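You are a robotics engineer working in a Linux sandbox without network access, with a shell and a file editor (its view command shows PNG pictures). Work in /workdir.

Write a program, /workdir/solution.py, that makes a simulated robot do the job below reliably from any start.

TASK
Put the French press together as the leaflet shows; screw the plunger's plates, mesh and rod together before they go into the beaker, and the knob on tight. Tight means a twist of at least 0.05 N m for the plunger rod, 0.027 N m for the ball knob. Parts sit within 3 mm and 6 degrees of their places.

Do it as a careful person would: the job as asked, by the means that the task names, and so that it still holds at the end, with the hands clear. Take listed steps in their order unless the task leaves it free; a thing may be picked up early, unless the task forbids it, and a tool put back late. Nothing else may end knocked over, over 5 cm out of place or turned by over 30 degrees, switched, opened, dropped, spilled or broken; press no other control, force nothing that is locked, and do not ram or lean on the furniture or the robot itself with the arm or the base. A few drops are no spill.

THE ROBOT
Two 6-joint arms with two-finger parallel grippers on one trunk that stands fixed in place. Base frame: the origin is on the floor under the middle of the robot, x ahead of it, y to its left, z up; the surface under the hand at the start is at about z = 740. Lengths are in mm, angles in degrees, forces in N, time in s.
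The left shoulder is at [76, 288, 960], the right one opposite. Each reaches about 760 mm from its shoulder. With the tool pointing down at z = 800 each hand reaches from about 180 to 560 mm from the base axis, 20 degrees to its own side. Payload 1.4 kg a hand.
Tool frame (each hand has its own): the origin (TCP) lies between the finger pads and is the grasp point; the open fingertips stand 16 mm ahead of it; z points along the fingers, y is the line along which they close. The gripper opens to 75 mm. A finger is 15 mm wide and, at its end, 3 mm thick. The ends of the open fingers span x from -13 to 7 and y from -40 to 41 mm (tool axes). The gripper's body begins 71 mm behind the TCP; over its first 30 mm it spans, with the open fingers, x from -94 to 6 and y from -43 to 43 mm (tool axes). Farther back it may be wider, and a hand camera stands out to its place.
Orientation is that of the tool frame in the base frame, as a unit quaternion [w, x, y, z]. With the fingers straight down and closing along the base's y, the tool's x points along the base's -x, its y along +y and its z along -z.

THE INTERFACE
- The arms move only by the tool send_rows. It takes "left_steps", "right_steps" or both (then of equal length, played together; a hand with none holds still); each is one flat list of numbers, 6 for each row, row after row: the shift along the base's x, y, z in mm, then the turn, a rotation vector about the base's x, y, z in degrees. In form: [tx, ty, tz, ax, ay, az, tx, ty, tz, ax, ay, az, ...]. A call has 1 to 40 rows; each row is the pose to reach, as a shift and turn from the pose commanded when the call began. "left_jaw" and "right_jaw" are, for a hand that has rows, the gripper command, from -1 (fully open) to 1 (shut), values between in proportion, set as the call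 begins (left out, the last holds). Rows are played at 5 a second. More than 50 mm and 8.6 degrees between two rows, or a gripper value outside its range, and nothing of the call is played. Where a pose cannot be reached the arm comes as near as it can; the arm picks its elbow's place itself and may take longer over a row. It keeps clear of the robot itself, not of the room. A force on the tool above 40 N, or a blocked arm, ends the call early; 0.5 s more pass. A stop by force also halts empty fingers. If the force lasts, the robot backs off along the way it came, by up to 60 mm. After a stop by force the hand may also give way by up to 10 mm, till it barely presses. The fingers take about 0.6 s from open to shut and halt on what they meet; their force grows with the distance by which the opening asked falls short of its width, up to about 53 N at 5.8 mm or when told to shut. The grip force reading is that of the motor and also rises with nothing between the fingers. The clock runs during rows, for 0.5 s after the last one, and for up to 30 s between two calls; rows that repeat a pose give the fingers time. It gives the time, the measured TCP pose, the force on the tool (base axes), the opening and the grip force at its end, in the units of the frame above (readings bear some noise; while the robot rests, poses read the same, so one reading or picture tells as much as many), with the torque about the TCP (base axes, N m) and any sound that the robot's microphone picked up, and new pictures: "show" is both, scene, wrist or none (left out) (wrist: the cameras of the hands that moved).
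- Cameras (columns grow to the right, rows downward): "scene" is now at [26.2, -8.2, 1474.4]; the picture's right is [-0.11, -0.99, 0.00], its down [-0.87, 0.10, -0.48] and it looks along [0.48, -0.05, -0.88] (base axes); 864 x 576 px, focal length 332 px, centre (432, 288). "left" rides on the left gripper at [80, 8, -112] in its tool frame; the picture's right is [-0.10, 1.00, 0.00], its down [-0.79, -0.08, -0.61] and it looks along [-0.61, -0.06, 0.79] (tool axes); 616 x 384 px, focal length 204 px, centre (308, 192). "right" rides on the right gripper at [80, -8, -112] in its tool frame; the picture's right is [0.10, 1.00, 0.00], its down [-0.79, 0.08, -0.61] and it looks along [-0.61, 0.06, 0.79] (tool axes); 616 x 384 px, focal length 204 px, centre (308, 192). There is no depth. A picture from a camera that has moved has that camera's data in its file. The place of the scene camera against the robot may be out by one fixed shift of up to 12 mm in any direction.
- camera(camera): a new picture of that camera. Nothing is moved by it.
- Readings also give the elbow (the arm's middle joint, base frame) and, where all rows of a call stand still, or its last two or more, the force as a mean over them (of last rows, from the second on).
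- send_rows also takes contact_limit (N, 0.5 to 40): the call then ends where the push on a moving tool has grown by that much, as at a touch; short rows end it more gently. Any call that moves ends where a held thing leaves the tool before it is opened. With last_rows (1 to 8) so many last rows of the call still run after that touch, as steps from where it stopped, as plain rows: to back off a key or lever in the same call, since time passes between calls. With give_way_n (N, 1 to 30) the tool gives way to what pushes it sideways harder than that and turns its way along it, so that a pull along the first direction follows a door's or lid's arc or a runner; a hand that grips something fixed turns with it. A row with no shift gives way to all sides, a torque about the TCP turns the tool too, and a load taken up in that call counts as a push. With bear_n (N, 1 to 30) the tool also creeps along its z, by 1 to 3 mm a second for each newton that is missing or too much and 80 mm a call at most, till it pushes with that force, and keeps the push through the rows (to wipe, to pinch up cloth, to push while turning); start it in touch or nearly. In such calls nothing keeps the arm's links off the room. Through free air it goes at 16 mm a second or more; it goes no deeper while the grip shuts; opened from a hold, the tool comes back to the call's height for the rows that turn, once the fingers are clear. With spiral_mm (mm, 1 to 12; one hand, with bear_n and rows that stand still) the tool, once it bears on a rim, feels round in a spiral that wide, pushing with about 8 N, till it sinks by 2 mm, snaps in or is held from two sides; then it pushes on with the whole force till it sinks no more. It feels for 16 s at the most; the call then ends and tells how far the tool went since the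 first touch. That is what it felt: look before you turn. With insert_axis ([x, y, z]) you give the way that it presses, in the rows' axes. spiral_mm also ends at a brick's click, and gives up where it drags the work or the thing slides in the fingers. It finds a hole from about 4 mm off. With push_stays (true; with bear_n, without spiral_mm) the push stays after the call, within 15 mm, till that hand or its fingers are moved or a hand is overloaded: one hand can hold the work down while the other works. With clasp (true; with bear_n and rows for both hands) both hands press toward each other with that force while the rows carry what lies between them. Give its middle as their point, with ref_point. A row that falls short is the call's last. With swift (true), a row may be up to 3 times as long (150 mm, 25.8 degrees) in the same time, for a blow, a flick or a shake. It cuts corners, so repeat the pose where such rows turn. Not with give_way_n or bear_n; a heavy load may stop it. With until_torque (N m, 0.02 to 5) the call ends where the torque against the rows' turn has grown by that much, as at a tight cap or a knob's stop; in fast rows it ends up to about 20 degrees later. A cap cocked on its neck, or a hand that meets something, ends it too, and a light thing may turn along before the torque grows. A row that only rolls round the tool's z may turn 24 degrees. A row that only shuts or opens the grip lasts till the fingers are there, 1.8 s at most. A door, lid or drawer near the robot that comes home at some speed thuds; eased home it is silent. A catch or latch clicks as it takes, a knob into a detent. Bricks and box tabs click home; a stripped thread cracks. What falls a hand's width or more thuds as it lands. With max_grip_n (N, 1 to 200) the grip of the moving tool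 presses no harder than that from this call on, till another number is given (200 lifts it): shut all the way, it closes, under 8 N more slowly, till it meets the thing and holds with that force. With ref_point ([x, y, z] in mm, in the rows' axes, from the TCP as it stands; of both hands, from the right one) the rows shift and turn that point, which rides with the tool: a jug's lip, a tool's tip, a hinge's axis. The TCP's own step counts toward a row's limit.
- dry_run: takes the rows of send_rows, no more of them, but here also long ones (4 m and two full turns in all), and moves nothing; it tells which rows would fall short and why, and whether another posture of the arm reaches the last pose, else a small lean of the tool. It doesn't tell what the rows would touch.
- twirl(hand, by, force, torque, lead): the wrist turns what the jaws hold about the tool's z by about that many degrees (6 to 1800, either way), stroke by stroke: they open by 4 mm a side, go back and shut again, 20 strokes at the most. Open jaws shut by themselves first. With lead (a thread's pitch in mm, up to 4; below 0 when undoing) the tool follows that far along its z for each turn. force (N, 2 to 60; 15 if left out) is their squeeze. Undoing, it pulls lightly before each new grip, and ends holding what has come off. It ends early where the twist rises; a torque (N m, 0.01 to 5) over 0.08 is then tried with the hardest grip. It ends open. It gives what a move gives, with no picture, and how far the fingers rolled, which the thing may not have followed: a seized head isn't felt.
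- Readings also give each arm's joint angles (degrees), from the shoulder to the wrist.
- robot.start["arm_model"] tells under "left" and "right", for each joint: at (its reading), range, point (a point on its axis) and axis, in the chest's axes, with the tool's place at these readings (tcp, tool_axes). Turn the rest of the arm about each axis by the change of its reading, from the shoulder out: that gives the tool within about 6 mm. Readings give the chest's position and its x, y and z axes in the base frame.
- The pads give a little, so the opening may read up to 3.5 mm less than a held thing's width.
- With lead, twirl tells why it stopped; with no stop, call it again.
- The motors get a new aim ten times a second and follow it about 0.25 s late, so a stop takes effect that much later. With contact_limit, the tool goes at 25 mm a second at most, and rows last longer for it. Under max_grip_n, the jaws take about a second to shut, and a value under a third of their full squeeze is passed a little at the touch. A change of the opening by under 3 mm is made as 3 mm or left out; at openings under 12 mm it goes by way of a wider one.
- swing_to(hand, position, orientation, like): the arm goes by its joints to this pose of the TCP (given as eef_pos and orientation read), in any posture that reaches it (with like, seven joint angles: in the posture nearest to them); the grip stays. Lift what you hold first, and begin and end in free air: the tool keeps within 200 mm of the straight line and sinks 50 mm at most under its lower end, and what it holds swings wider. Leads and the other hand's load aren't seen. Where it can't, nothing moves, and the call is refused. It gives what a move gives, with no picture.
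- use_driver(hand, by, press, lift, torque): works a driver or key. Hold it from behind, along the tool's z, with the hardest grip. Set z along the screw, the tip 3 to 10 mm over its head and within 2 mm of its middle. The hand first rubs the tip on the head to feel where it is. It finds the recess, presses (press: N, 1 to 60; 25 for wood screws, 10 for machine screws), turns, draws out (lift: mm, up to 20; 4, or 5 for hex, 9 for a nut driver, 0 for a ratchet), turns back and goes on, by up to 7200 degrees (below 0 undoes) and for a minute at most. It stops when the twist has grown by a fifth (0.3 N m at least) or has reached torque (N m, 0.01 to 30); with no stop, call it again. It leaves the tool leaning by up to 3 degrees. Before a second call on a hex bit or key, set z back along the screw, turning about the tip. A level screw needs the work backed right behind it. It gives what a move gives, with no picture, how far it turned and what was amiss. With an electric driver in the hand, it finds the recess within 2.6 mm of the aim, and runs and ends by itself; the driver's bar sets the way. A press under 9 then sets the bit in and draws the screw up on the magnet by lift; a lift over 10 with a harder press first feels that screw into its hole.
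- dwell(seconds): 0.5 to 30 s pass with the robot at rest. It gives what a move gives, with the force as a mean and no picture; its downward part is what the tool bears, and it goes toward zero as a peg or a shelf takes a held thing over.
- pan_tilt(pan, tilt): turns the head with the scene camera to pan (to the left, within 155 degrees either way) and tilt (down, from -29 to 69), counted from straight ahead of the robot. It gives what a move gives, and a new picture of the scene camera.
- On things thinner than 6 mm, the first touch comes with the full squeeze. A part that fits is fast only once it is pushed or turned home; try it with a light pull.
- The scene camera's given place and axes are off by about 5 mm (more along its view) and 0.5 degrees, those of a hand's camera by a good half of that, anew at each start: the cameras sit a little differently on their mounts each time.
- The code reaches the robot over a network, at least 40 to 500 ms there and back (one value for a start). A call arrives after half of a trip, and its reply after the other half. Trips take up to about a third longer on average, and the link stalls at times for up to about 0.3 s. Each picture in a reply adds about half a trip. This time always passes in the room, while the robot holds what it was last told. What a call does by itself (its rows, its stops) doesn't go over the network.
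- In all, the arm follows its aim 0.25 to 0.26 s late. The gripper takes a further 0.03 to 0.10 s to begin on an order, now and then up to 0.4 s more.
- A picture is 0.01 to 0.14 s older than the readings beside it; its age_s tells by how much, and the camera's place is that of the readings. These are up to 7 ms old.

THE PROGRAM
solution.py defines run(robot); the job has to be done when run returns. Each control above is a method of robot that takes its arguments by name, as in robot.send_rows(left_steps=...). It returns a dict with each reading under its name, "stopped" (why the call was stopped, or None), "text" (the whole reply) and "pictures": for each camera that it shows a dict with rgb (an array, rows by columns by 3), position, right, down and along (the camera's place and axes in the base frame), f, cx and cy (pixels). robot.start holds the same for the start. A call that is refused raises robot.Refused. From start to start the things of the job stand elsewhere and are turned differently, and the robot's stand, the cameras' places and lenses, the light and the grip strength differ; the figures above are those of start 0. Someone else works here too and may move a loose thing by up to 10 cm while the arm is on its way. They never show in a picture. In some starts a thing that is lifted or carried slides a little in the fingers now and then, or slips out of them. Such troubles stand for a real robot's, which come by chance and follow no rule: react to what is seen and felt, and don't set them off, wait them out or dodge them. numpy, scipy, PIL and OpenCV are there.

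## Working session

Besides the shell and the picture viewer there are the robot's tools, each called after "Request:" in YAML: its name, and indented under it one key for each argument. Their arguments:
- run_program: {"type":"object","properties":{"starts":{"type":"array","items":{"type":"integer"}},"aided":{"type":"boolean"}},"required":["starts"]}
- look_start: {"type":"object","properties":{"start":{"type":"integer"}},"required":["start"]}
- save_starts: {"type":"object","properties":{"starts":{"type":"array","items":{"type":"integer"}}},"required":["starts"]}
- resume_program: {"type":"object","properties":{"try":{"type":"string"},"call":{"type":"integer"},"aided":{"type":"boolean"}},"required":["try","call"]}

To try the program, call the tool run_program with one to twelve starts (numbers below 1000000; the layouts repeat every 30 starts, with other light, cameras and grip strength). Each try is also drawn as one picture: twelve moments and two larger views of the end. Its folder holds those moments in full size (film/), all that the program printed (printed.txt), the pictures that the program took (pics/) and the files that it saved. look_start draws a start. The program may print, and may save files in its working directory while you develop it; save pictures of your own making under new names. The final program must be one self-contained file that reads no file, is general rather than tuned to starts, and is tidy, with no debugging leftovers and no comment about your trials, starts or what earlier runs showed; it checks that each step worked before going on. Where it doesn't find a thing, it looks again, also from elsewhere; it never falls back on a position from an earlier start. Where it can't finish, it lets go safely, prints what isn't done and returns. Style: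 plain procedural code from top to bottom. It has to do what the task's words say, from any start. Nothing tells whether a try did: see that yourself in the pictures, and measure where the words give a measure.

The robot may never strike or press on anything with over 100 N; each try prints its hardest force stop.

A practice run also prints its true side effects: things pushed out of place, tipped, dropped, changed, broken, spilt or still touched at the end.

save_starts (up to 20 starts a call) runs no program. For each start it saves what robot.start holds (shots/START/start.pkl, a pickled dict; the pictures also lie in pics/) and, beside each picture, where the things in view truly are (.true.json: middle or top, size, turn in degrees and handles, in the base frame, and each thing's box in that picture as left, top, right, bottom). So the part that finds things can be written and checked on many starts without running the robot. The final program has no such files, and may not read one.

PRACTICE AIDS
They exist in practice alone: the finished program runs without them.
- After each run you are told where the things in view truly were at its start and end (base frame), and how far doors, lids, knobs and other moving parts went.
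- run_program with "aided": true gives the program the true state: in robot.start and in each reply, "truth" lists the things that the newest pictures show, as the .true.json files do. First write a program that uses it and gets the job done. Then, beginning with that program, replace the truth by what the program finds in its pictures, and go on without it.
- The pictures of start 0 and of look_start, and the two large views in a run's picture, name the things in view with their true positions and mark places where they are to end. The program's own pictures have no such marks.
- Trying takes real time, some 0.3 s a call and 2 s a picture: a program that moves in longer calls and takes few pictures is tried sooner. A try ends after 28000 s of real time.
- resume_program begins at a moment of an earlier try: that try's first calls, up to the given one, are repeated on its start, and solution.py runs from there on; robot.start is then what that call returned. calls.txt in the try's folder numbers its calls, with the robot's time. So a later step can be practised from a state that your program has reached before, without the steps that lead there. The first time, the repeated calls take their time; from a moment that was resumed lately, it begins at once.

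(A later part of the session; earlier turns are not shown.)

```bash
cd /workdir; cat src/40_arm.py src/50_motion.py src/60_survey.py
```

```text
# ---------------------------------------------------------------- the arms: readings and true poses

JOINTS = [0, 1, 3, 4, 5, 6]
SAG = np.array([0, 0.06, 0.05, 0.5, 1.7, 0])  # degrees for each N m of weight on a joint


def new_arm(robot, side):
    """All that is known about one arm."""
    start, model = robot.start, robot.start["arm_model"][side]
    arm = dict(robot=robot, side=side, sign=1 if side == "left" else -1, offsets=np.zeros(6), stand=np.eye(4), mount=np.eye(4),
               chest=pose(start["chest position"], np.array(start["chest axes"], float).T),
               tool=pose(model["tcp"], Rotation.from_matrix(np.array(model["tool_axes"]).T).as_matrix()),
               points=np.array(model["point"], float)[JOINTS], axes=unit(np.array(model["axis"], float)[JOINTS]),
               at=np.array(model["at"], float)[JOINTS], limits=np.array(model["range"], float)[JOINTS])
    arm["shoulder"] = carry(arm["chest"], arm["points"][0])
    take_reading(arm, start)
    arm["aim"] = arm["joints"]
    arm["given_mount"] = inverse(chain(arm, arm["joints"])[0]) @ camera_of(start["pictures"][side])
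    return arm


def chain(arm, joints):
    """The tool's pose at these joint angles, and a point on each joint's axis with its direction."""
    frame, points, axes = arm["chest"], [], []
    for point, axis, angle in zip(arm["points"], arm["axes"], joints - arm["at"]):
        points.append(carry(frame, point))
        axes.append(frame[:3, :3] @ axis)
        frame = frame @ turned(np.eye(4), axis * angle, point)
    return frame @ arm["tool"], np.array(points), np.array(axes)


def true_chain(arm, joints):
    """The same with the errors of the arm's stand, its joints' offsets and their sag under its weight."""
    tool, points, axes = chain(arm, joints)
    masses = [(1, 1.3, points[1:3].mean(0)), (2, 0.9, points[2:4].mean(0)), (3, 0.45, points[3:5].mean(0)),
              (4, 0.35, points[5]), (5, 0.8, carry(tool, [-35, 0, -95]))]
    torques = sum((np.arange(6) <= last) * np.sum(np.cross(place - points, -0.00981 * mass * UP) * axes, 1)
                  for last, mass, place in masses)
    tool, points, axes = chain(arm, joints + arm["offsets"] + SAG * torques)
    return arm["stand"] @ tool, carry(arm["stand"], points), axes @ arm["stand"][:3, :3].T


def solve(arm, goal, joints, model=true_chain):
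    """Joint readings near the given ones that bring the tool to goal, and by how much they miss it."""
    for _ in range(25):
        tool, points, axes = model(arm, joints)
        miss = np.r_[goal[:3, 3] - tool[:3, 3], 5 * turn_of(goal @ inverse(tool))]
        if length(miss) < 0.02:
            break
        slopes = np.c_[np.radians(np.cross(axes, tool[:3, 3] - points)), 5 * axes].T
        step = np.linalg.solve(slopes.T @ slopes + 0.01 * np.eye(6), slopes.T @ miss)
        joints = np.clip(joints + step * min(1, 25 / np.abs(step).max()), *arm["limits"].T)
    return joints, length(miss)


def take_reading(arm, reply):
    side = arm["side"]
    w, x, y, z = reply[side + "_orientation"]
    read = pose(reply[side + "_eef_pos"], Rotation.from_quat([x, y, z, w]).as_matrix())
    arm["joints"] = solve(arm, read, np.array(reply[side + "_joint angles"], float)[JOINTS], chain)[0]
    arm["opening"] = reply[side + "_opening"]
    arm["force"] = np.array(reply[side + "_contact_force"], float)


def tool_pose(arm):
    return true_chain(arm, arm["joints"])[0]


def place_view(arm, view):
    view["tool"] = true_chain(arm, view["joints"])[0]
    view["camera"] = view["tool"] @ arm["mount"] @ arm["given_mount"]
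    return view


def hand_view(arm, picture):
    """A hand camera's picture, with the true pose of the camera and the places of the fingers in it."""
    joints = solve(arm, camera_of(picture) @ inverse(arm["given_mount"]), arm["joints"], chain)[0]
    view = place_view(arm, dict(view_of(picture, None), picture=picture, joints=joints, opening=arm["opening"]))

    def covered(corners):
        mask = np.zeros(view["open"].shape, np.uint8)
        cv2.fillConvexPoly(mask, cv2.convexHull(project(view, carry(view["tool"], corners)).round().astype(np.int32)), 1)
        return cv2.dilate(mask, np.ones((5, 5), np.uint8)) > 0

    view["open"] = ~covered(PALM_CORNERS)
    view["fingers"] = {side: covered((FINGER_CORNERS + [0, arm["opening"] / 2, 0]) * [1, side, 1]) for side in (-1, 1)}
    return view


def fit_mount(arm, picture):
    """How the camera truly sits on the hand, from the open fingers in its picture; and how well they match."""
    ends = (FINGER_EDGES + np.sign(FINGER_EDGES) * [0, (arm["opening"] - 75) / 2, 0]) * [1, arm["sign"], 1]
    lines = [np.linspace(a, b, int(length(b - a) / 2)) for a, b in ends]
    shape = dict(points=np.vstack(lines), directions=unit(np.vstack([np.gradient(line, axis=0) for line in lines])), height=0)
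    view = view_of(picture, arm["given_mount"])
    across, along = view["camera"][:3, :2].T, view["camera"][:3, 2]
    play = [4, 4, 4, 0.2, 0.2, 0.2]
    fits = [locate(view, shape, pose(along * depth), 8, play, axes=across) for depth in (-8, -4, 0, 4, 8)]
    frame, match, _ = fit(view, shape, max(fits, key=lambda result: result[1])[0], play, expected=np.eye(4))
    return inverse(frame), match



# ---------------------------------------------------------------- moving

def send(arm, path, opening=None, look=False, **options):
    """Send the arm through these joint readings. Gives a view at the end, if asked for."""
    side = arm["side"]
    if opening is not None:
        options[side + "_jaw"] = float(np.clip(1 - opening / 37.5, -1, 1))
    for first in range(0, len(path), 40):
        part, start = path[first:first + 40], chain(arm, arm["aim"])[0]
        goals = [chain(arm, joints)[0] for joints in part]
        rows = [np.r_[goal[:3, 3] - start[:3, 3], turn_of(goal @ inverse(start))] for goal in goals]
        reply = arm["robot"].send_rows(**{side + "_steps": np.round(rows, 3).ravel().tolist()}, **options,
                                       show="wrist" if look and first + 40 >= len(path) else "none")
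        take_reading(arm, reply)
        arm["aim"] = arm["joints"] if reply["stopped"] or "out of reach" in reply["text"] else part[-1]
        if reply["stopped"]:
            raise Mishap(f"the {side} arm was stopped: {reply['stopped']}")
    if look:
        picture = reply.get("pictures", {}).get(side)
        return hand_view(arm, picture) if picture else look_now(arm)


def look_now(arm):
    return hand_view(arm, arm["robot"].camera(camera=arm["side"])["pictures"][arm["side"]])


def aim_pose(arm):
    return true_chain(arm, arm["aim"])[0]


def between(start, goal, step):
    """Poses on the straight way from start to goal, at most step and 7 degrees apart."""
    shift, turn = goal[:3, 3] - start[:3, 3], turn_of(goal @ inverse(start))
    count = int(np.ceil(max(length(shift) / step, length(turn) / 7, 1)))
    return [shifted(turned(start, turn * share, start[:3, 3]), shift * share) for share in np.arange(1, count + 1) / count]


def move(arm, *goals, step=36.0, rest=1, **options):
    """Take the tool along straight lines through these poses, and rest for some rows."""
    path = [arm["aim"]]
    for start, goal in zip([aim_pose(arm), *goals], goals):
        for waypoint in between(start, goal, step):
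            joints, miss = solve(arm, waypoint, path[-1])
            if miss > 25:
                raise Mishap(f"the {arm['side']} hand doesn't reach {np.round(waypoint[:3, 3])}")
            pieces = len(between(chain(arm, path[-1])[0], chain(arm, joints)[0], 42))
            path += list(np.linspace(path[-1], joints, pieces + 1)[1:])
    return send(arm, path[1:] + path[-1:] * rest, **options)


def shift_hand(arm, shift, **options):
    return move(arm, shifted(aim_pose(arm), shift), **options)


def set_fingers(arm, opening, **options):
    return send(arm, [arm["aim"]] * 3, opening=opening, **options)


def steer(arm, point, target, near):
    """Nudge the tool till this point of it is at target by the readings."""
    for _ in range(4):
        miss = target - carry(tool_pose(arm), point)
        if length(miss * [1, 1, 0.5]) < near:
            return
        shift_hand(arm, miss * (0.9 if length(miss) > 4 else 0.7), step=10)


def lower(arm, point, target, step, push=5.5):
    """Take this point of the tool straight down to target. Tells how far above it something stopped it.

    It stops where the aim has gone push mm farther than the tool; the soft arm then presses with some 0.7 N a mm."""
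    pressed = 0.0
    while True:
        miss = target - carry(tool_pose(arm), point)
        if miss[2] > -0.7 or pressed > push:
            return -miss[2]
        drop = min(step, 0.3 - miss[2]) if pressed < 2 else min(step, 3.0)
        shift_hand(arm, [*np.clip(0.7 * miss[:2], -1.5, 1.5), -drop], step=4)
        pressed = max(0.0, pressed + drop - (target - carry(tool_pose(arm), point) - miss)[2] - 0.2)


# ---------------------------------------------------------------- reaching and keeping clear

def bearing(arm, place):
    """The heading from the shoulder to a place."""
    return heading(np.asarray(place) - arm["shoulder"])


def reaches(arm, goal, spare=8.0):
    """Whether the tool can take this pose, and one a little higher and farther out."""
    toward = bearing(arm, goal[:3, 3])
    joints = np.array([-arm["sign"] * toward, 25, 80, 60, 90, 0])
    joints, miss = solve(arm, shifted(goal, spare * (level(toward) + UP)), joints)
    return miss < 0.1 and np.all(np.abs(joints[:, None] - arm["limits"]) > 2)


def within_reach(arm, goal):
    """This pose of the tool, pitched away from the shoulder as far as it takes to reach it."""
    for pitch in range(0, 57, 3):
        pitched = turned(goal, -pitch * level(bearing(arm, goal[:3, 3]) + 90), goal[:3, 3])
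        if reaches(arm, pitched):
            return pitched
    raise Mishap(f"the {arm['side']} hand doesn't reach {np.round(goal[:3, 3])}")


def facing(arm, place, twist=0.0):
    """The tool's pose at a place, facing away from the shoulder but for a twist."""
    return within_reach(arm, pose(place, tool_axes(bearing(arm, place) + twist)))


def posts_of(part, frame=None):
    """Upright cylinders round a part: rows of x, y, foot, top and radius."""
    frame, shape = part["pose"] if frame is None else frame, part["shape"]
    rings = [((0, 0, 0), shape["radius"])] + [((60, 0, 0), 20)] * (shape is FRAME)
    return np.array([[*carry(frame, foot), frame[2, 3] + shape["height"], radius] for foot, radius in rings])


def hand_posts(arm, tool, opening):
    """The same round the fingers, the gripper's body and the camera."""
    half, side = opening / 2, 8 * arm["sign"]
    balls = np.array([[0, half + 2, 10, 8], [-8, half + 6, -12, 14], [-12, half + 11, -42, 19], [-45, half + 11, -45, 15],
                      [-5, 52, -66, 14], [-45, 52, -66, 14], [-80, 52, -66, 16], [-80, 18, -66, 16], [-5, 18, -66, 14]])
    balls = np.vstack([balls, balls * [1, -1, 1, 1], [[45, side / 2, -107, 14], [88, side, -118, 24]]])
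    centres, radii = carry(tool, balls[:, :3]), balls[:, 3]
    return np.c_[centres[:, :2], centres[:, 2] - radii, centres[:, 2] + radii, radii]


def room(posts, things):
    """The least gap between these cylinders and the things, beside or above them."""
    others = np.vstack([[[0, 0, 0, 0, 0]]] + [posts_of(thing) for thing in things])
    beside = np.linalg.norm(posts[:, None, :2] - others[:, :2], axis=2) - posts[:, None, 4] - others[:, 4]
    return np.maximum(beside, posts[:, None, 2] - others[:, 3]).min()


def travel(arm, goal, things, load=None, **options):
    """Go up, across and down to goal, so that the hand and its load pass over the things."""
    start = aim_pose(arm)
    opening = max(arm["opening"], options.get("opening", 0))
    for height in np.arange(max(start[2, 3], goal[2, 3]), 1150, 10):
        ends = [shifted(end, UP * (height - end[2, 3])) for end in (start, goal)]
        posts = [hand_posts(arm, tool, opening) for tool in [ends[0], *between(*ends, 12)]]
        for part in load["stack"] if load else []:
            posts += [posts_of(part, tool @ load["in_hand"] @ inverse(load["pose"]) @ part["pose"]) for tool in between(*ends, 12)]
        if room(np.vstack(posts), things) > 14:
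            break
    rise = [within_reach(arm, ends[0])] if height > start[2, 3] + 1 else []
    across = [within_reach(arm, ends[1])] if height > goal[2, 3] + 1 else []
    return move(arm, *rise, *across, goal, step=28.0 if load else 36.0, **options)


def park(arm):
    """Bring the empty hand up and out to its own side."""
    now = aim_pose(arm)
    rise = [facing(arm, [now[0, 3], now[1, 3], 975])] if now[2, 3] < 975 else []
    move(arm, *rise, facing(arm, [270, 470 * arm["sign"], 985]), opening=75)

# ---------------------------------------------------------------- the first look round

def table_map(view, height=TABLE + 8):
    """The picture laid out on the table in cells of 2 mm, with the table's own colour as 1."""
    x, y = np.meshgrid(np.arange(120.0, 800, 2), np.arange(-660.0, 560, 2), indexing="ij")
    places = np.stack([x, y, np.full_like(x, height)], -1)
    pixels = project(view, places)
    seen = in_sight(view, places, pixels)
    colours = colours_at(view["image"], pixels)
    brightness = colours.sum(2) * seen
    white = np.median(colours[brightness > np.percentile(brightness[seen], 60)], axis=0)
    return places, colours / white, seen


def find_tray(view, blue):
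    """The pose of the blue or the teal tray in a picture, or None."""
    places, colours, seen = table_map(view)
    red, green, azure = np.moveaxis(colours, -1, 0)
    own = azure if blue else green
    mask = seen & ((own - red) / (own + red + 0.05) > 0.13) & ((azure > 1.1 * green) == blue)
    mask = cv2.morphologyEx(mask.astype(np.uint8), cv2.MORPH_OPEN, np.ones((3, 3), np.uint8))
    count, labels = cv2.connectedComponents(cv2.dilate(mask, np.ones((7, 7), np.uint8)))
    best, best_match = None, 0.55
    for label in range(1, count):
        cells = places[(labels == label) & (mask > 0)][:, :2].astype(np.float32)
        middle, size, angle = cv2.minAreaRect(cells)
        if 140 < min(size) and max(size) < 280:
            play = [30, 30, 30, 8, 8, 8] if "tool" in view else [30, 30, 8, 1, 1, 8]
            frame, match, points = fit(view, TRAY, pose([*middle, TABLE], rotation(UP * angle)), play, windows=(12, 12, 8, 5, 3, 2, 1.5))
            if match > best_match and points > 95:
                best, best_match = frame, match
    return best


def tray_sighting(view, blue, expected):
    """The outline of a tray in a view: points on the tray, their pixels and the edge's normals. None if unseen."""
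    seen = find_tray(view, blue)
    if seen is None:
        return None
    seen = seen @ pose(axes=rotation(UP * 90 * round((heading(expected[:2, 0]) - heading(seen[:2, 0])) / 90)))
    points, directions = edges_of(TRAY, seen, view)
    _, pixels, normals, shown = edge_lines(view, seen, points, directions)
    offsets, plain = nearest_edges(view, pixels, normals, 1.5)
    keep = np.flatnonzero(shown & (plain > 0.5) & (np.abs(offsets) < 0.8))[::3]
    return view, blue, points[keep], (pixels + normals * offsets[:, None])[keep], normals[keep]


def fit_arm(arm, sightings, trays):
    """Set the arm's errors so that the trays lie flat and in one place in all sightings. Gives those places."""
    def apply(values):
        arm["offsets"] = values[:6]
        arm["stand"] = shifted(turned(np.eye(4), [0, values[9], 0], np.array([350, 0, 900])), values[6:9])
        return [pose([x, y, TABLE], rotation(UP * yaw)) for x, y, yaw in values[10:].reshape(2, 3)]

    def misses(values):
        places, result = apply(values), [values[:10] / [1.5, 2, 2, 4, 3, 4, 20, 20, 4, 1], (values[10:] - first) / 15]
        for view, blue, points, pixels, normals in sightings:
            place_view(arm, view)
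            result += [np.arcsinh(np.sum((project(view, carry(places[blue], points)) - pixels) * normals, 1)) / 2,
                       (view["tool"] - chain(arm, view["joints"])[0])[:3, 3] / 12]
        return np.concatenate(result)

    first = np.ravel([[*tray[:2, 3], heading(tray[:2, 0])] for tray in trays])
    return apply(least_squares(misses, np.r_[np.zeros(10), first], method="lm", ftol=1e-4, max_nfev=500).x)


def calibrate(arm, trays):
    """Find the camera's seat and the arm's errors from pictures of the teal and the blue tray.

    Gives the trays' poses as this hand sees them, and the views."""
    own = int(arm["side"] == "left")
    middle = trays[own][:3, 3] + 215 * UP
    stands = [(middle - back * level(bearing(arm, middle) + twist), twist)
              for back, twist in [(130, 0), (105, 35), (105, -35), (-20, 0), (150, 20), (60, -20), (60, 20)]]
    stands.insert(4, (np.array([330, (trays[0][1, 3] + trays[1][1, 3]) / 2, TABLE + 220]), 40 * arm["sign"]))
    sightings, views, best_mount = [], [], 0.0
    for place, twist in stands:
        picture = move(arm, facing(arm, place, twist), rest=2, look=True, opening=75)["picture"]
        mount, match = fit_mount(arm, picture) if best_mount < 0.9 else (None, 0)
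        if match > best_mount:
            arm["mount"], best_mount = mount, match
        views.append(hand_view(arm, picture))
        sightings += filter(None, (tray_sighting(views[-1], blue, trays[blue]) for blue in (0, 1)))
        enough = len(views) >= 5 and sum(sighting[1] == own for sighting in sightings) >= 3 and best_mount > 0.8
        if sightings and (enough or len(views) == 1):
            trays = fit_arm(arm, sightings, trays)
        if enough:
            return trays, [place_view(arm, view) for view in views]
    raise Mishap(f"the {arm['side']} hand's camera doesn't see its tray or its fingers well enough")


def scene_view(robot, pan=0, tilt=55):
    picture = robot.pan_tilt(pan=pan, tilt=tilt)["pictures"]["scene"]
    return view_of(picture, camera_of(picture))
```

```bash
cd /workdir; cat src/65_finding.py src/70_skills.py
```

```text
# ---------------------------------------------------------------- the parts, and where they are

# How freely a part shifts and turns: where it stands, as the fingers shut on it, and once it hangs in them.
STANDING = [20, 20, 1.0, 0.05, 0.05, 5]
GRIPPED = [3, 3, 0.1, 0.3, 0.3, 5]
CARRIED = [0.08, 0.08, 2, 0.7, 0.7, 2]


def new_part(name, shape, floor, plain, grip, depth, width, squeeze, aside=0.0):
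    """A part that starts with its foot floor above the table; in a picture at least the share plain of its edges shows.

    It is gripped at the height grip, aside from its axis and depth beyond the TCP, where it has this width."""
    return dict(name=name, shape=shape, floor=floor, plain=plain, grip=grip, depth=depth, width=width, squeeze=squeeze,
                aside=aside, pose=None, in_hand=None, stack=None)


def spot(part, height):
    return carry(part["pose"], UP * height)


def bodies(parts):
    return [(part["shape"], part["pose"]) for part in parts]


def apart_from(job, *parts):
    """The known parts that are neither these nor joined to them."""
    return [part for part in job["parts"] if part["pose"] is not None and all(part["stack"] is not other["stack"] for other in parts)]


def put_at(part, frame):
    """Note a part's new pose; what is joined to it has gone along."""
    if part["pose"] is not None:
        motion = frame @ inverse(part["pose"])
        for other in part["stack"]:
            other["pose"] = motion @ other["pose"]
    part["pose"] = frame


def covering(part, *others):
    """What may hide some of a part: the things joined to it, and these others with theirs."""
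    return bodies([member for group in (part, *others) for member in group["stack"] if member is not part])


def see_standing(view, part, reach, *others):
    """Renew a standing part's pose from a view. Tells whether it is there."""
    frame, match, _ = locate(view, part["shape"], part["pose"], reach, STANDING, covering(part, *others))
    if match > part["plain"]:
        put_at(part, frame)
    return match > part["plain"]


def see_held(view, part, *others, play=CARRIED):
    """Renew a held part's pose from a view. Tells whether it is there."""
    put_at(part, view["tool"] @ part["in_hand"])
    shape, hidden, pivot = part["shape"], covering(part, *others), UP * part["grip"]
    frame, match, _ = fit(view, shape, part["pose"], play, hidden, (4, 3, 2, 1.5, 1.5), pivot=pivot)
    if match < part["plain"] + 0.1:
        forward = unit(np.cross(view["tool"][:3, 1], UP))
        axes = np.array([forward, UP * 3 if play is CARRIED else np.cross(UP, forward)])
        fits = [fit(view, shape, candidate, play, hidden, pivot=pivot) for candidate in search(view, shape, part["pose"], 6, hidden, axes)]
        frame, match, _ = max([(frame, match + 0.05, 0), *fits], key=lambda result: result[1])
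    if match > part["plain"]:
        put_at(part, frame)
        part["in_hand"] = inverse(view["tool"]) @ frame
    return match > part["plain"]


def face_handle(part, views):
    """Turn the frame's pose so that its x points along the handle, whose outline the views show."""
    line = np.vstack([np.linspace(a, b, int(length(b - a) / 4), endpoint=False) for a, b in zip(HANDLE, HANDLE[1:])])
    directions = unit(np.gradient(line, axis=0))
    frames = [pose(part["pose"][:3, 3], rotation(UP * angle)) for angle in range(0, 360, 4)]
    scores = np.zeros(len(frames))
    for view in views:
        for k, frame in enumerate(frames):
            eye = view["camera"][:3, 3]
            across = 5.5 * unit(np.cross(directions, carry(inverse(frame), eye) - line))
            placed, pixels, normals, seen = edge_lines(view, frame, np.vstack([line + across, line - across]), np.vstack([directions] * 2))
            match = (pixel_values(view["field"], pixels) * (normals[:, 0] - 1j * normals[:, 1]) ** 2).real
            scores[k] += np.sum((match - 0.3) * (seen & ~hides(FRAME, frame, placed, eye)))
    part["pose"] = frames[scores.argmax()]


def find(job, part, views, centre, reach):
    """Search several views for a part that stands within reach of centre. Tells whether it was found."""
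    shape, others = part["shape"], apart_from(job, part)
    floor = TABLE + part["floor"] if part["pose"] is None else part["pose"][2, 3]
    tried, best, best_score = [], None, part["plain"]
    for view in views:
        candidates = search(view, shape, pose([*centre[:2], floor]), reach, count=16)
        for candidate in [free for free in candidates if all(length((free - other["pose"])[:2, 3]) > 25 for other in others)][:4]:
            if any(length((candidate - old)[:2, 3]) < 5 for old in tried):
                continue
            tried.append(candidate)
            frames, matches, counts = zip(*[locate(other, shape, candidate, 4, STANDING, bodies(others)) for other in views])
            weights = np.array(counts) / (max(counts) + 1)
            weights = np.minimum(2 * weights, 1) * (np.array(counts) > 12)
            score = weights @ matches / max(weights.sum(), 2)
            if score > best_score:
                best, best_score = frames[np.argmax(weights * matches)], score
    if best is not None:
        put_at(part, best)
        if shape is FRAME:
            face_handle(part, views)
    return best is not None


def look_for(job, arm, part, centre, reach, load=None):
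    """Look round a place from above, and from more and more sides, till the part is found."""
    views = []
    for back, left, twist in [(90, 0, 25), (90, 0, -25), (150, 0, 0), (20, 0, 0), (70, 110, 0), (70, -110, 0)]:
        toward = bearing(arm, centre)
        place = np.r_[centre[:2], TABLE + 235] - back * level(toward) + left * level(toward + 90)
        radius = length((place - arm["shoulder"])[:2])
        place += (np.clip(radius, 200, 500) - radius) * level(bearing(arm, place))
        views.append(travel(arm, facing(arm, place, twist), apart_from(job, *filter(None, [load])), load, rest=2, look=True))
        if len(views) >= 2 and find(job, part, views, centre, reach * (1 if len(views) < 5 else 1.7)):
            return
    raise Mishap(f"the {part['name']} is not to be seen")


# ---------------------------------------------------------------- taking, aiming and setting down

def planned_hold(part, pitch, side=1):
    """The pose that a part will have in a hand that takes it with this pitch."""
    axes = tool_axes(0, pitch)
    return inverse(pose([0, side * part["aside"], part["grip"]] - axes @ [-7 if part["aside"] else -2, 0, part["depth"]], axes))


def holding(in_hand, yaw, place):
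    """The pose of a tool that faces yaw and holds its load upright, with the foot at place."""
    up = in_hand[:3, 2]
    forward = unit(np.cross([0, 1, 0], up))
    axes = rotation(UP * yaw) @ np.array([forward, np.cross(up, forward), up])
    return pose(place - axes @ in_hand[:3, 3], axes)


def best_stance(arm, holds, place, rise, opening, things):
    """Of these holds, the first that reaches from place up by rise, and a yaw at which the hand has room."""
    options = []
    for twist in (0, 15, -15, 30, -30, 45, -45, 60, -60, 80, -80):
        yaw = bearing(arm, place) + twist
        for hold in holds:
            tool = holding(hold, yaw, place)
            if reaches(arm, shifted(tool, UP * rise)) and reaches(arm, tool):
                gap = room(hand_posts(arm, tool, opening), things)
                if gap > 14:
                    return hold, yaw
                options.append((gap - abs(twist) / 30, hold, yaw))
                break
    if not options or max(option[0] for option in options) < -4:
        raise Mishap(f"the {arm['side']} hand can't get at {np.round(place)}")
    return max(options, key=lambda option: option[0])[1:]


def holds_for(arm, part, highest, side=1):
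    """The ways to hold a part, by rising pitch, in which the hand can bring its foot to the place highest."""
    holds = [planned_hold(part, pitch, side) for pitch in range(0, 52, 3)]
    while holds and not reaches(arm, holding(holds[0], bearing(arm, highest), highest)):
        holds.pop(0)
    return holds


def come_down_on(job, arm, part, holds, opening):
    """Bring the open fingers round a part, looking on the way. Tells whether it was where it had been seen."""
    hold, yaw = best_stance(arm, holds, spot(part, 0), 60, opening, apart_from(job, part))
    above = holding(hold, yaw, spot(part, 60))
    if not see_standing(travel(arm, above, apart_from(job), opening=opening, rest=2, look=True), part, 16):
        return False
    if not see_standing(move(arm, holding(hold, yaw, spot(part, 34 if part["grip"] > 50 else 18)), rest=2, look=True), part, 4):
        return False
    goal = holding(hold, yaw, spot(part, 0))
    shift_hand(arm, goal[:3, 3] - tool_pose(arm)[:3, 3], step=8)
    steer(arm, np.zeros(3), goal[:3, 3], 1.0)
    return see_standing(look_now(arm), part, 3)


def take(job, arm, part, highest, side=1):
    """Grip a part so that its foot can be brought to the place highest, and see how it lies in the hand."""
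    opening = min(75, part["width"] + 32)
    for _ in range(4):
        if come_down_on(job, arm, part, holds_for(arm, part, highest, side), opening):
            part["in_hand"] = inverse(tool_pose(arm)) @ part["pose"]
            view = set_fingers(arm, 0, max_grip_n=part["squeeze"], look=True)
            if -4.5 < arm["opening"] - part["width"] < 3 and see_held(view, part, play=GRIPPED):
                return
            set_fingers(arm, opening)
        shift_hand(arm, UP * 25, step=10)
        look_for(job, arm, part, spot(part, 0), 115)
    raise Mishap(f"the {part['name']} can't be gripped")


def lift(arm, load, height):
    shift_hand(arm, UP * 14, step=4)
    if not see_held(shift_hand(arm, UP * (height - 6), step=10, look=True), load):
        raise Mishap(f"the {load['name']} didn't come along")


def align(arm, load, tip, guide, target):
    """Bring the point at height tip of the load to target, given from the foot of the standing part guide."""
    for _ in range(5):
        view = look_now(arm)
        if not see_held(view, load, guide):
            raise Mishap(f"the {load['name']} isn't seen in the hand")
        see_standing(view, guide, 3, load)
        goal = spot(guide, 0) + target
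        if lean(load["pose"][:3, 2]) > 1.2:
            move(arm, turned(aim_pose(arm), righting(load["pose"][:3, 2]), spot(load, tip)))
        elif length((goal - spot(load, tip)) * [1, 1, 0.4]) < 0.9:
            return
        steer(arm, carry(load["in_hand"], UP * tip), goal, 0.7)


def bring(job, arm, load, tip, guide, mouth, seat):
    """Carry the load to above the part guide, turned so that the hand has room down to where it will sit."""
    for _ in range(3):
        yaw = best_stance(arm, [load["in_hand"]], spot(guide, seat), mouth - tip - seat + 10, 75, apart_from(job, load, guide))[1]
        ahead = within_reach(arm, holding(load["in_hand"], yaw, spot(guide, mouth - tip + 25) + 30 * level(yaw)))
        view = travel(arm, ahead, apart_from(job, load), load, rest=2, look=True)
        see_held(view, load)
        if see_standing(view, guide, 16, load):
            move(arm, holding(load["in_hand"], yaw, spot(guide, mouth - tip + 10)), step=10)
            return yaw
        look_for(job, arm, guide, spot(guide, 0), 115, load)
    raise Mishap(f"the {guide['name']} isn't where it was seen")


def thread_on(arm, load, tip, guide, mouth, depth, yaw):
    """Lower the load's point at height tip through the mouth of guide to this depth; where it catches, try beside."""
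    for ahead, left in [(0, 0), (0, 0), (1.4, 0), (-1.4, 0), (0, 1.4), (0, -1.4), (2.6, 0), (-2.6, 0), (1.5, 1.8), (-1.5, 1.8),
                        (1.5, -1.8), (-1.5, -1.8)]:
        beside = ahead * level(yaw) + left * level(yaw + 90)
        align(arm, load, tip, guide, beside + UP * (mouth + 4))
        early = lower(arm, carry(load["in_hand"], UP * tip), spot(guide, mouth - depth) + beside, 2.5) - depth
        if early < -min(depth - 1.5, 5):
            return
        if abs(early) > 1:
            sight = carry(load["in_hand"], UP * tip) - (arm["mount"] @ arm["given_mount"])[:3, 3]
            load["in_hand"] = shifted(load["in_hand"], sight * np.clip(early, -4, 4) / abs(sight @ load["in_hand"][:3, 2]))
        steer(arm, carry(load["in_hand"], UP * tip), spot(guide, mouth + 6), 2)
    raise Mishap(f"the {load['name']} doesn't go onto the {guide['name']}")


def let_go(arm, load, rise):
    """Take the push off, open the fingers and rise. Gives a view from there."""
    lag = (aim_pose(arm) - tool_pose(arm))[2, 3]
    shift_hand(arm, UP * max(0.0, -lag - 2))
    set_fingers(arm, min(75, load["width"] + 16))
    return shift_hand(arm, UP * rise, step=10, rest=2, look=True)


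def join(load, guide, seat):
    """Note that the load now sits on guide, with its foot seat above that part's foot."""
    put_at(load, pose(spot(guide, seat), rotation(UP * heading(load["pose"][:2, 0]))))
    stack = guide["stack"] + load["stack"]
    for part in stack:
        part["stack"] = stack


# ---------------------------------------------------------------- screwing

def wrist_sweep(arm, part):
    """A hold on a standing part, and the yaws between which the hand can turn it."""
    for half in (100, 90, 80, 65, 50):
        yaws = bearing(arm, spot(part, 0)) + np.linspace(half, -half, 9)
        for pitch in range(0, 22, 3):
            hold = planned_hold(part, pitch)
            if all(reaches(arm, holding(hold, yaw, spot(part, 0)), 4) for yaw in yaws[[4, 0, 8, 2, 6]]):
                return hold, yaws
    raise Mishap(f"the {arm['side']} hand can't turn the {part['name']} there")


def stroke(arm, part, guide, hold, yaws, press, squeeze):
    """With the open fingers round a part: wind back, look, grip, turn clockwise while pushing press mm down, and open."""
    now = heading(np.cross(aim_pose(arm)[:3, 1], UP))
    back = [yaw for yaw in yaws[::-1] if yaw > now + 5] or yaws[:1]
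    view = move(arm, *[holding(hold, yaw, spot(part, 0)) for yaw in back], rest=2, look=True)
    if not see_standing(view, guide, 8):
        raise Mishap(f"the {guide['name']} isn't seen under the hand")
    frame, match, _ = fit(view, part["shape"], part["pose"], [0.3, 0.3, 3, 0.05, 0.05, 5], covering(part))
    if match > part["plain"]:
        part["pose"][2, 3] = frame[2, 3]
    steer(arm, hold[:3, 3], spot(part, 0), 1.0)
    set_fingers(arm, 0, max_grip_n=squeeze)
    if not -4.5 < arm["opening"] - part["width"] < 3:
        raise Mishap(f"the fingers missed the {part['name']}")
    sunk = carry(tool_pose(arm), hold[:3, 3])[2] - spot(part, 0)[2]
    if press > 4:
        move(arm, holding(hold, yaws[0], spot(part, sunk - press)), step=4)
    move(arm, *[holding(hold, yaw, spot(part, sunk - press)) for yaw in yaws])
    if press > 4:
        move(arm, holding(hold, yaws[-1], spot(part, sunk - 3)), step=4)
    send(arm, [arm["aim"]] * 2, opening=part["width"] + 30)
```

```bash
cd /workdir; cat src/80_job.py; cat tools/hooks.py; cat tools/state.py; cat tools/build.py; cat tools/L
```

```text
# ---------------------------------------------------------------- the job

def survey(robot):
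    """Calibrate both arms and find the trays and all parts."""
    parts = [new_part("frame", FRAME, 0, 0.4, 89, 5, 4, 200, 32.4), new_part("beaker", BEAKER, 4, 0.28, 113, 4, 60, 25),
             new_part("bottom plate", PLATE, 4, 0.55, 5, 10, 50, 30), new_part("mesh", MESH, 16, 0.55, 1, 9, 51.5, 30),
             new_part("spring plate", SPRING, 16, 0.5, 3, 10, 52, 30), new_part("rod", ROD, 4, 0.42, 125, 0, 6, 200),
             new_part("collar", COLLAR, 4, 0.4, 21, 12, 59.5, 25), new_part("lid", LID, 4, 0.5, 12, 10, 59.5, 25),
             new_part("knob", KNOB, 4, 0.55, 12.5, 6, 26.7, 25)]
    for part in parts:
        part["stack"] = [part]
    job = dict(parts=parts, left=new_arm(robot, "left"), right=new_arm(robot, "right"), **{part["name"]: part for part in parts})
    park(job["left"])
    park(job["right"])
    for pan, tilt in [(0, 55), (12, 48), (-12, 62), (0, 40)]:
        scene = scene_view(robot, pan, tilt)
        job["trays"] = [find_tray(scene, blue) for blue in (0, 1)]
        if all(tray is not None for tray in job["trays"]):
            break
    else:
        raise Mishap("the two trays are not to be seen")
    for side, names in [("left", ["bottom plate", "spring plate", "rod", "mesh"]), ("right", ["collar", "lid", "knob", "beaker"])]:
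        arm = job[side]
        job["trays"], views = calibrate(arm, job["trays"])
        centre = job["trays"][side == "left"][:3, 3]
        for name in names:
            if not find(job, job[name], views[:4], centre, 100):
                look_for(job, arm, job[name], centre, 130)
        if side == "left":
            park(arm)
    look_for(job, job["right"], job["frame"], (job["trays"][0] + job["trays"][1])[:3, 3] / 2, 140)
    job["place"] = work_place(job, scene)
    return job


def work_place(job, scene):
    """The free place on the table that is nearest to both shoulders."""
    places, colours, seen = table_map(scene, TABLE)
    _, labels = cv2.connectedComponents((~seen | (colours.mean(2) < 0.5)).astype(np.uint8))
    floor = np.isin(labels, labels[0][labels[0] > 0])
    free = 2 * cv2.distanceTransform((~floor).astype(np.uint8), cv2.DIST_L2, 5) > 80
    for tray in job["trays"]:
        free &= np.linalg.norm(np.maximum(np.abs(carry(inverse(tray), places)[..., :2]) - 100, 0), axis=2) > 58
    for part in apart_from(job, job["frame"]):
        free &= np.linalg.norm((places - spot(part, 0))[..., :2], axis=2) > part["shape"]["radius"] + 95
    left, right = (np.linalg.norm((places - job[side]["shoulder"])[..., :2], axis=2) for side in ("left", "right"))
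    costs = np.where(free & (places[..., 0] > 300), np.maximum(right, left - 35), np.inf)
    return places[np.unravel_index(costs.argmin(), costs.shape)] if free.any() else spot(job["frame"], 0)


def fetch_frame(job):
    """Stand the frame where both hands can work above it."""
    frame, place = job["frame"], job["place"]
    if length((place - spot(frame, 0))[:2]) < 25:
        return
    arm, other = sorted((job["left"], job["right"]), key=lambda arm: length(spot(frame, 0) - arm["shoulder"]))
    park(other)
    side = 1 if frame["pose"][:3, 0] @ level(bearing(arm, spot(frame, 0)) + 90) < 0 else -1
    take(job, arm, frame, place + UP * 40, side)
    lift(arm, frame, 25)
    others = apart_from(job, frame)
    yaw = best_stance(arm, [frame["in_hand"]], place, 30, 36, others)[1]
    see_held(travel(arm, holding(frame["in_hand"], yaw, place + UP * 25), others, frame, look=True), frame)
    move(arm, holding(frame["in_hand"], yaw, place + UP * 8), step=8)
    lower(arm, frame["in_hand"][:3, 3], place - UP * 10, 3, 4)
    put_at(frame, pose(place, rotation(UP * heading((tool_pose(arm) @ frame["in_hand"])[:2, 0]))))
    if not see_standing(let_go(arm, frame, 55), frame, 12):
        raise Mishap("the frame doesn't stand where it was put")
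    if arm is job["left"]:
        park(arm)


def seat_beaker(job):
    arm, beaker, frame = job["right"], job["beaker"], job["frame"]
    take(job, arm, beaker, spot(frame, 115))
    lift(arm, beaker, 30)
    yaw = bring(job, arm, beaker, 0, frame, 98, 10)
    thread_on(arm, beaker, 0, frame, 98, 10, yaw)
    lower(arm, beaker["in_hand"][:3, 3], spot(frame, 35), 12)
    short = lower(arm, beaker["in_hand"][:3, 3], spot(frame, 5), 4) - 5
    join(beaker, frame, 10)
    view = let_go(arm, beaker, 50)
    if short > 4 or not see_standing(view, frame, 6):
        raise Mishap("the beaker didn't go down into the frame")


def stack_disc(job, disc, guide, mouth, seat):
    """Put the mesh or the spring plate on the bottom plate's stud, which ends mouth above the foot of guide."""
    arm = job["left"]
    take(job, arm, disc, spot(guide, mouth + 25))
    lift(arm, disc, 35)
    yaw = bring(job, arm, disc, 0, guide, mouth, seat)
    thread_on(arm, disc, 0, guide, mouth, 12, yaw)
    join(disc, guide, seat)
    if not see_standing(let_go(arm, disc, 50), disc, 3):
        raise Mishap(f"the {disc['name']} doesn't lie on the bottom plate")


def set_rod(job):
    """Stand the rod on the stud, and leave the open fingers round it."""
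    arm, rod, spring = job["left"], job["rod"], job["spring plate"]
    take(job, arm, rod, spot(spring, 43))
    lift(arm, rod, 35)
    yaw = bring(job, arm, rod, 0, spring, 18, 6)
    thread_on(arm, rod, 0, spring, 18, 9, yaw)
    join(rod, spring, 12)
    let_go(arm, rod, 0)


def screw_rod(job):
    arm, rod, spring = job["left"], job["rod"], job["spring plate"]
    hold, yaws = wrist_sweep(arm, rod)
    press, spin = 3, None
    for _ in range(30):
        stroke(arm, rod, spring, hold, yaws, press, 200)
        followed = spin is not None and abs(wrapped(heading(spring["pose"][:2, 0]) - spin, 36)) > 9
        spin = heading(spring["pose"][:2, 0])
        log('spin', spin, 'h', rod["pose"][2, 3] - spring["pose"][2, 3], truth('rod'), truth('bottom plate'))
        if followed:
            break
    for _ in range(2):
        stroke(arm, rod, spring, hold, yaws, 14, 200)
        log('spin', heading(spring["pose"][:2, 0]), 'h', rod["pose"][2, 3] - spring["pose"][2, 3], truth('rod'), truth('bottom plate'))
    move(arm, *[holding(hold, yaw, spot(rod, 0)) for yaw in yaws[:3:-1]])
    see_standing(shift_hand(arm, UP * 55, step=10, look=True), spring, 8)
    rod.update(shape=PLUNGER, pose=spring["pose"] @ pose(UP * 6), grip=115)


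def sink_plunger(job):
    arm, rod, frame = job["left"], job["rod"], job["frame"]
    take(job, arm, rod, spot(frame, 168))
    lift(arm, rod, 35)
    yaw = bring(job, arm, rod, -18, frame, 135, 31)
    thread_on(arm, rod, -18, frame, 135, 16, yaw)
    lower(arm, carry(rod["in_hand"], UP * -18), spot(frame, 25), 10)
    short = lower(arm, carry(rod["in_hand"], UP * -18), spot(frame, 7), 4) - 6
    join(rod, frame, 31)
    view = let_go(arm, rod, 62)
    if short > 4 or not see_standing(view, frame, 16):
        raise Mishap("the plunger didn't go down to the beaker's bottom")


def seat_collar(job):
    arm, collar, frame = job["right"], job["collar"], job["frame"]
    take(job, arm, collar, spot(frame, 200))
    lift(arm, collar, 30)
    yaw = bring(job, arm, collar, 0, frame, 186, 118.5)
    move(arm, holding(collar["in_hand"], yaw, spot(frame, 145)), step=10)
    thread_on(arm, collar, 0, frame, 135, 10, yaw)
    short = lower(arm, collar["in_hand"][:3, 3], spot(frame, 113.5), 3) - 5
    join(collar, frame, 118.5)
    if not see_standing(let_go(arm, collar, 72), collar, 4):
        raise Mishap("the collar doesn't sit in the beaker")


def seat_lid(job):
    arm, lid, collar = job["right"], job["lid"], job["collar"]
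    take(job, arm, lid, spot(collar, 82))
    lift(arm, lid, 30)
    yaw = bring(job, arm, lid, 0, collar, 67.5, 18)
    thread_on(arm, lid, 0, collar, 67.5, 12, yaw)
    lower(arm, lid["in_hand"][:3, 3], spot(collar, 30), 8)
    short = lower(arm, lid["in_hand"][:3, 3], spot(collar, 13), 3) - 5
    join(lid, collar, 18)
    if not see_standing(let_go(arm, lid, 62), lid, 4):
        raise Mishap("the lid doesn't sit on the collar")


def set_knob(job):
    arm, knob, lid = job["right"], job["knob"], job["lid"]
    take(job, arm, knob, spot(lid, 64))
    lift(arm, knob, 30)
    yaw = bring(job, arm, knob, 0, lid, 49.5, 38)
    thread_on(arm, knob, 0, lid, 49.5, 9, yaw)
    join(knob, lid, 44)
    let_go(arm, knob, 0)

# ================= DEV HOOKS =================
import pickle as _pk, time as _time, traceback as _tb, base64 as _b64, zlib as _zl, sys as _sys
np.set_printoptions(precision=1,suppress=True,linewidth=220)
_LOG=open('log.txt','w'); _D=dict(T={},views=[],calls=0,t=0,last={},snap={}); _JOB={}
_NAMES={'frame':'copper frame','beaker':'glass beaker','mesh':'mesh disc','rod':'plunger rod','collar':'strainer collar','lid':'copper lid','knob':'ball knob'}
_SHAPES={'frame':FRAME,'beaker':BEAKER,'bottom plate':PLATE,'mesh':MESH,'spring plate':SPRING,'rod':ROD,'collar':COLLAR,'lid':LID,'knob':KNOB}
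def log(*a): print(f"[{_D['calls']} {_D['t']:.0f}]",*[np.round(x,2) if isinstance(x,(float,np.floating)) else x for x in a],file=_LOG,flush=True)
class _P(_pk.Pickler):
    def persistent_id(s,o):
        if isinstance(o,_Wrap): return 'robot'
        if isinstance(o,dict):
            for n,sh in _SHAPES.items():
                if o is sh: return n
            if 'field' in o: return 'view'
def _snap():
    import io
    if _JOB:
        b=io.BytesIO(); _P(b).dump((_JOB['job'],_D['T'])); _D['snap'][_D['calls']]=_zl.compress(b.getvalue())
def restore(robot):
    import io
    class U(_pk.Unpickler):
        def persistent_load(s,i): return robot if i=='robot' else _SHAPES.get(i)
    job,T=U(io.BytesIO(_zl.decompress(_b64.b64decode(STATE)))).load(); _D['T']={**T,**_D['T']}; _JOB['job']=job; _D['calls']=STATE_CALL
    return job
class _Wrap:
    def __init__(s,r): s._r=r; s.start=r.start; s.Refused=r.Refused; s._t(r.start)
    def _t(s,r):
        for t in r.get('truth') or []: _D['T'][t['name']]=t
        if 't' in r: _D['t']=r['t']; _D['last']=r
    def __getattr__(s,n):
        def f(**k):
            _snap(); r=getattr(s._r,n)(**k); _D['calls']+=1; s._t(r)
            ex=[l for l in r['text'].split('\n') if not l.startswith(('t:','left_','right_','chest','head pan','taken'))and 'joints allow' not in l]
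            if ex or r.get('stopped'): log('   >>',n,r.get('stopped'),ex)
            return r
        return f
def truth(n):
    t=_D['T'].get(_NAMES.get(n,n))
    if not t: return ''
    c=np.array([*t['centre'][:2],t['foot_top_z'][0]],float)
    if n=='frame': c-=21*level(t['yaw'])
    return f"{c[0]:.0f} {c[1]:.0f} {c[2]:.0f} t{t.get('tilt')} y{t.get('yaw'):.0f}"
_hand_view=hand_view
def hand_view(arm,picture):
    v=_hand_view(arm,picture); v['id']=len(_D['views'])
    _D['views'].append(dict(picture=picture,side=arm['side'],camera=v['camera'],tool=v['tool'],opening=v['opening'],joints=v['joints'],call=_D['calls'],T=dict(_D['T']),fits=[],open=np.packbits(v['open']),fingers={k:np.packbits(m) for k,m in v['fingers'].items()}))
    return v
_calibrate=calibrate
def calibrate(arm,trays):
    trays,views=_calibrate(arm,trays)
    for v in views: _D['views'][v['id']].update(camera=v['camera'],tool=v['tool'])
    log('cal',arm['side'],arm['offsets'],arm['mount'][:3,3],len(views)); return trays,views
_run=run
def run(robot):
    t0=_time.time()
    try: _run(_Wrap(robot))
    except Exception: log(_tb.format_exc()); print(_tb.format_exc()[-200:])
    finally:
        log('real',_time.time()-t0,'cpu',_time.process_time()); _D.pop('last'); _pk.dump(_D,open('dev.pkl','wb'))
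_fit=fit; _FITS=[]
def fit(*a,**k): r=_fit(*a,**k); _FITS.append(r); return r
_locate=locate
def locate(*a,**k): r=_locate(*a,**k); _FITS.append(r); return r
def _seen(fn,held):
    def f(view,part,*a,**k):
        _FITS.clear(); ok=fn(view,part,*a,**k); fr,m,n=_FITS[-1]
        if 'id' in view: _D['views'][view['id']]['fits'].append((_NAMES.get(part['name'],part['name']),fr.copy(),held,m,n,bool(ok)))
        log('  v%s'%view.get('id'),'held' if held else 'stand',part['name'],fr[:3,3],'m',m,n,'' if ok else 'NO!',*(('in',part['in_hand'][:3,3],part['in_hand'][:2,2]*57.3,'lean',round(lean(fr[:3,2]),1),'op',view['opening']) if held else ('y',round(heading(fr[:2,0])))),'|',truth(part['name']))
        return ok
    return f
see_standing=_seen(see_standing,False); see_held=_seen(see_held,True)
_find=find
def find(job,part,views,*a,**k):
    _JOB['job']=job; ok=_find(job,part,views,*a,**k); log('find',part['name'],ok,[v['id'] for v in views],part['pose'][:3,3] if ok else '','|',truth(part['name'])); return ok
_send=send
def send(arm,*g,**k):
    r=_send(arm,*g,**k)
    if _D.get('verbose'): log('      mv',tool_pose(arm)[:3,3],'lag',(aim_pose(arm)-tool_pose(arm))[:3,3],'F',arm['force'],'op',arm['opening'],_D['last'][arm['side']+'_grasp_force'])
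    return r
def _logged(name):
    fn=globals()[name]
    def f(*a,**k):
        r=fn(*a,**k)
        if name=='best_stance': log(name,'pitch',round(lean(-r[0][:3,2])),'twist',round(r[1]-bearing(a[0],a[2])))
        else: log(name,*[x['name'] for x in a if isinstance(x,dict) and 'name' in x],'' if r is None or isinstance(r,dict) else r)
        return r
    globals()[name]=f
for _n in ('lower','take','best_stance','thread_on','let_go','stroke'):
    if _n in globals(): _logged(_n)
import pickle,glob,sys,base64
D=pickle.load(open(glob.glob(f'/workdir/runs/{sys.argv[1]}*/dev.pkl')[0],'rb'))
open('/workdir/exp/state.py','w').write('STATE=%r\nSTATE_CALL=%s\n'%(base64.b64encode(D['snap'][int(sys.argv[2])]),sys.argv[-1]))
import glob,sys
s=''.join(open(f).read() for f in sorted(glob.glob('/workdir/src/*.py')))
for f in sys.argv[1:]: s+='\n'+open(f).read()
open('/workdir/solution.py','w').write(s.rstrip('\n')+'\n')
compile(s,'solution.py','exec')
#!/bin/bash
# tools/L run [from] [to] : compact log
sed -n "${2:-1},${3:-9999}p" /workdir/runs/$1*/log.txt | sed 's/\.0\b//g; s/  */ /g; s/\[ /[/g; s/ \]/]/g; s/, /,/g' | cut -c1-${W:-220}
```

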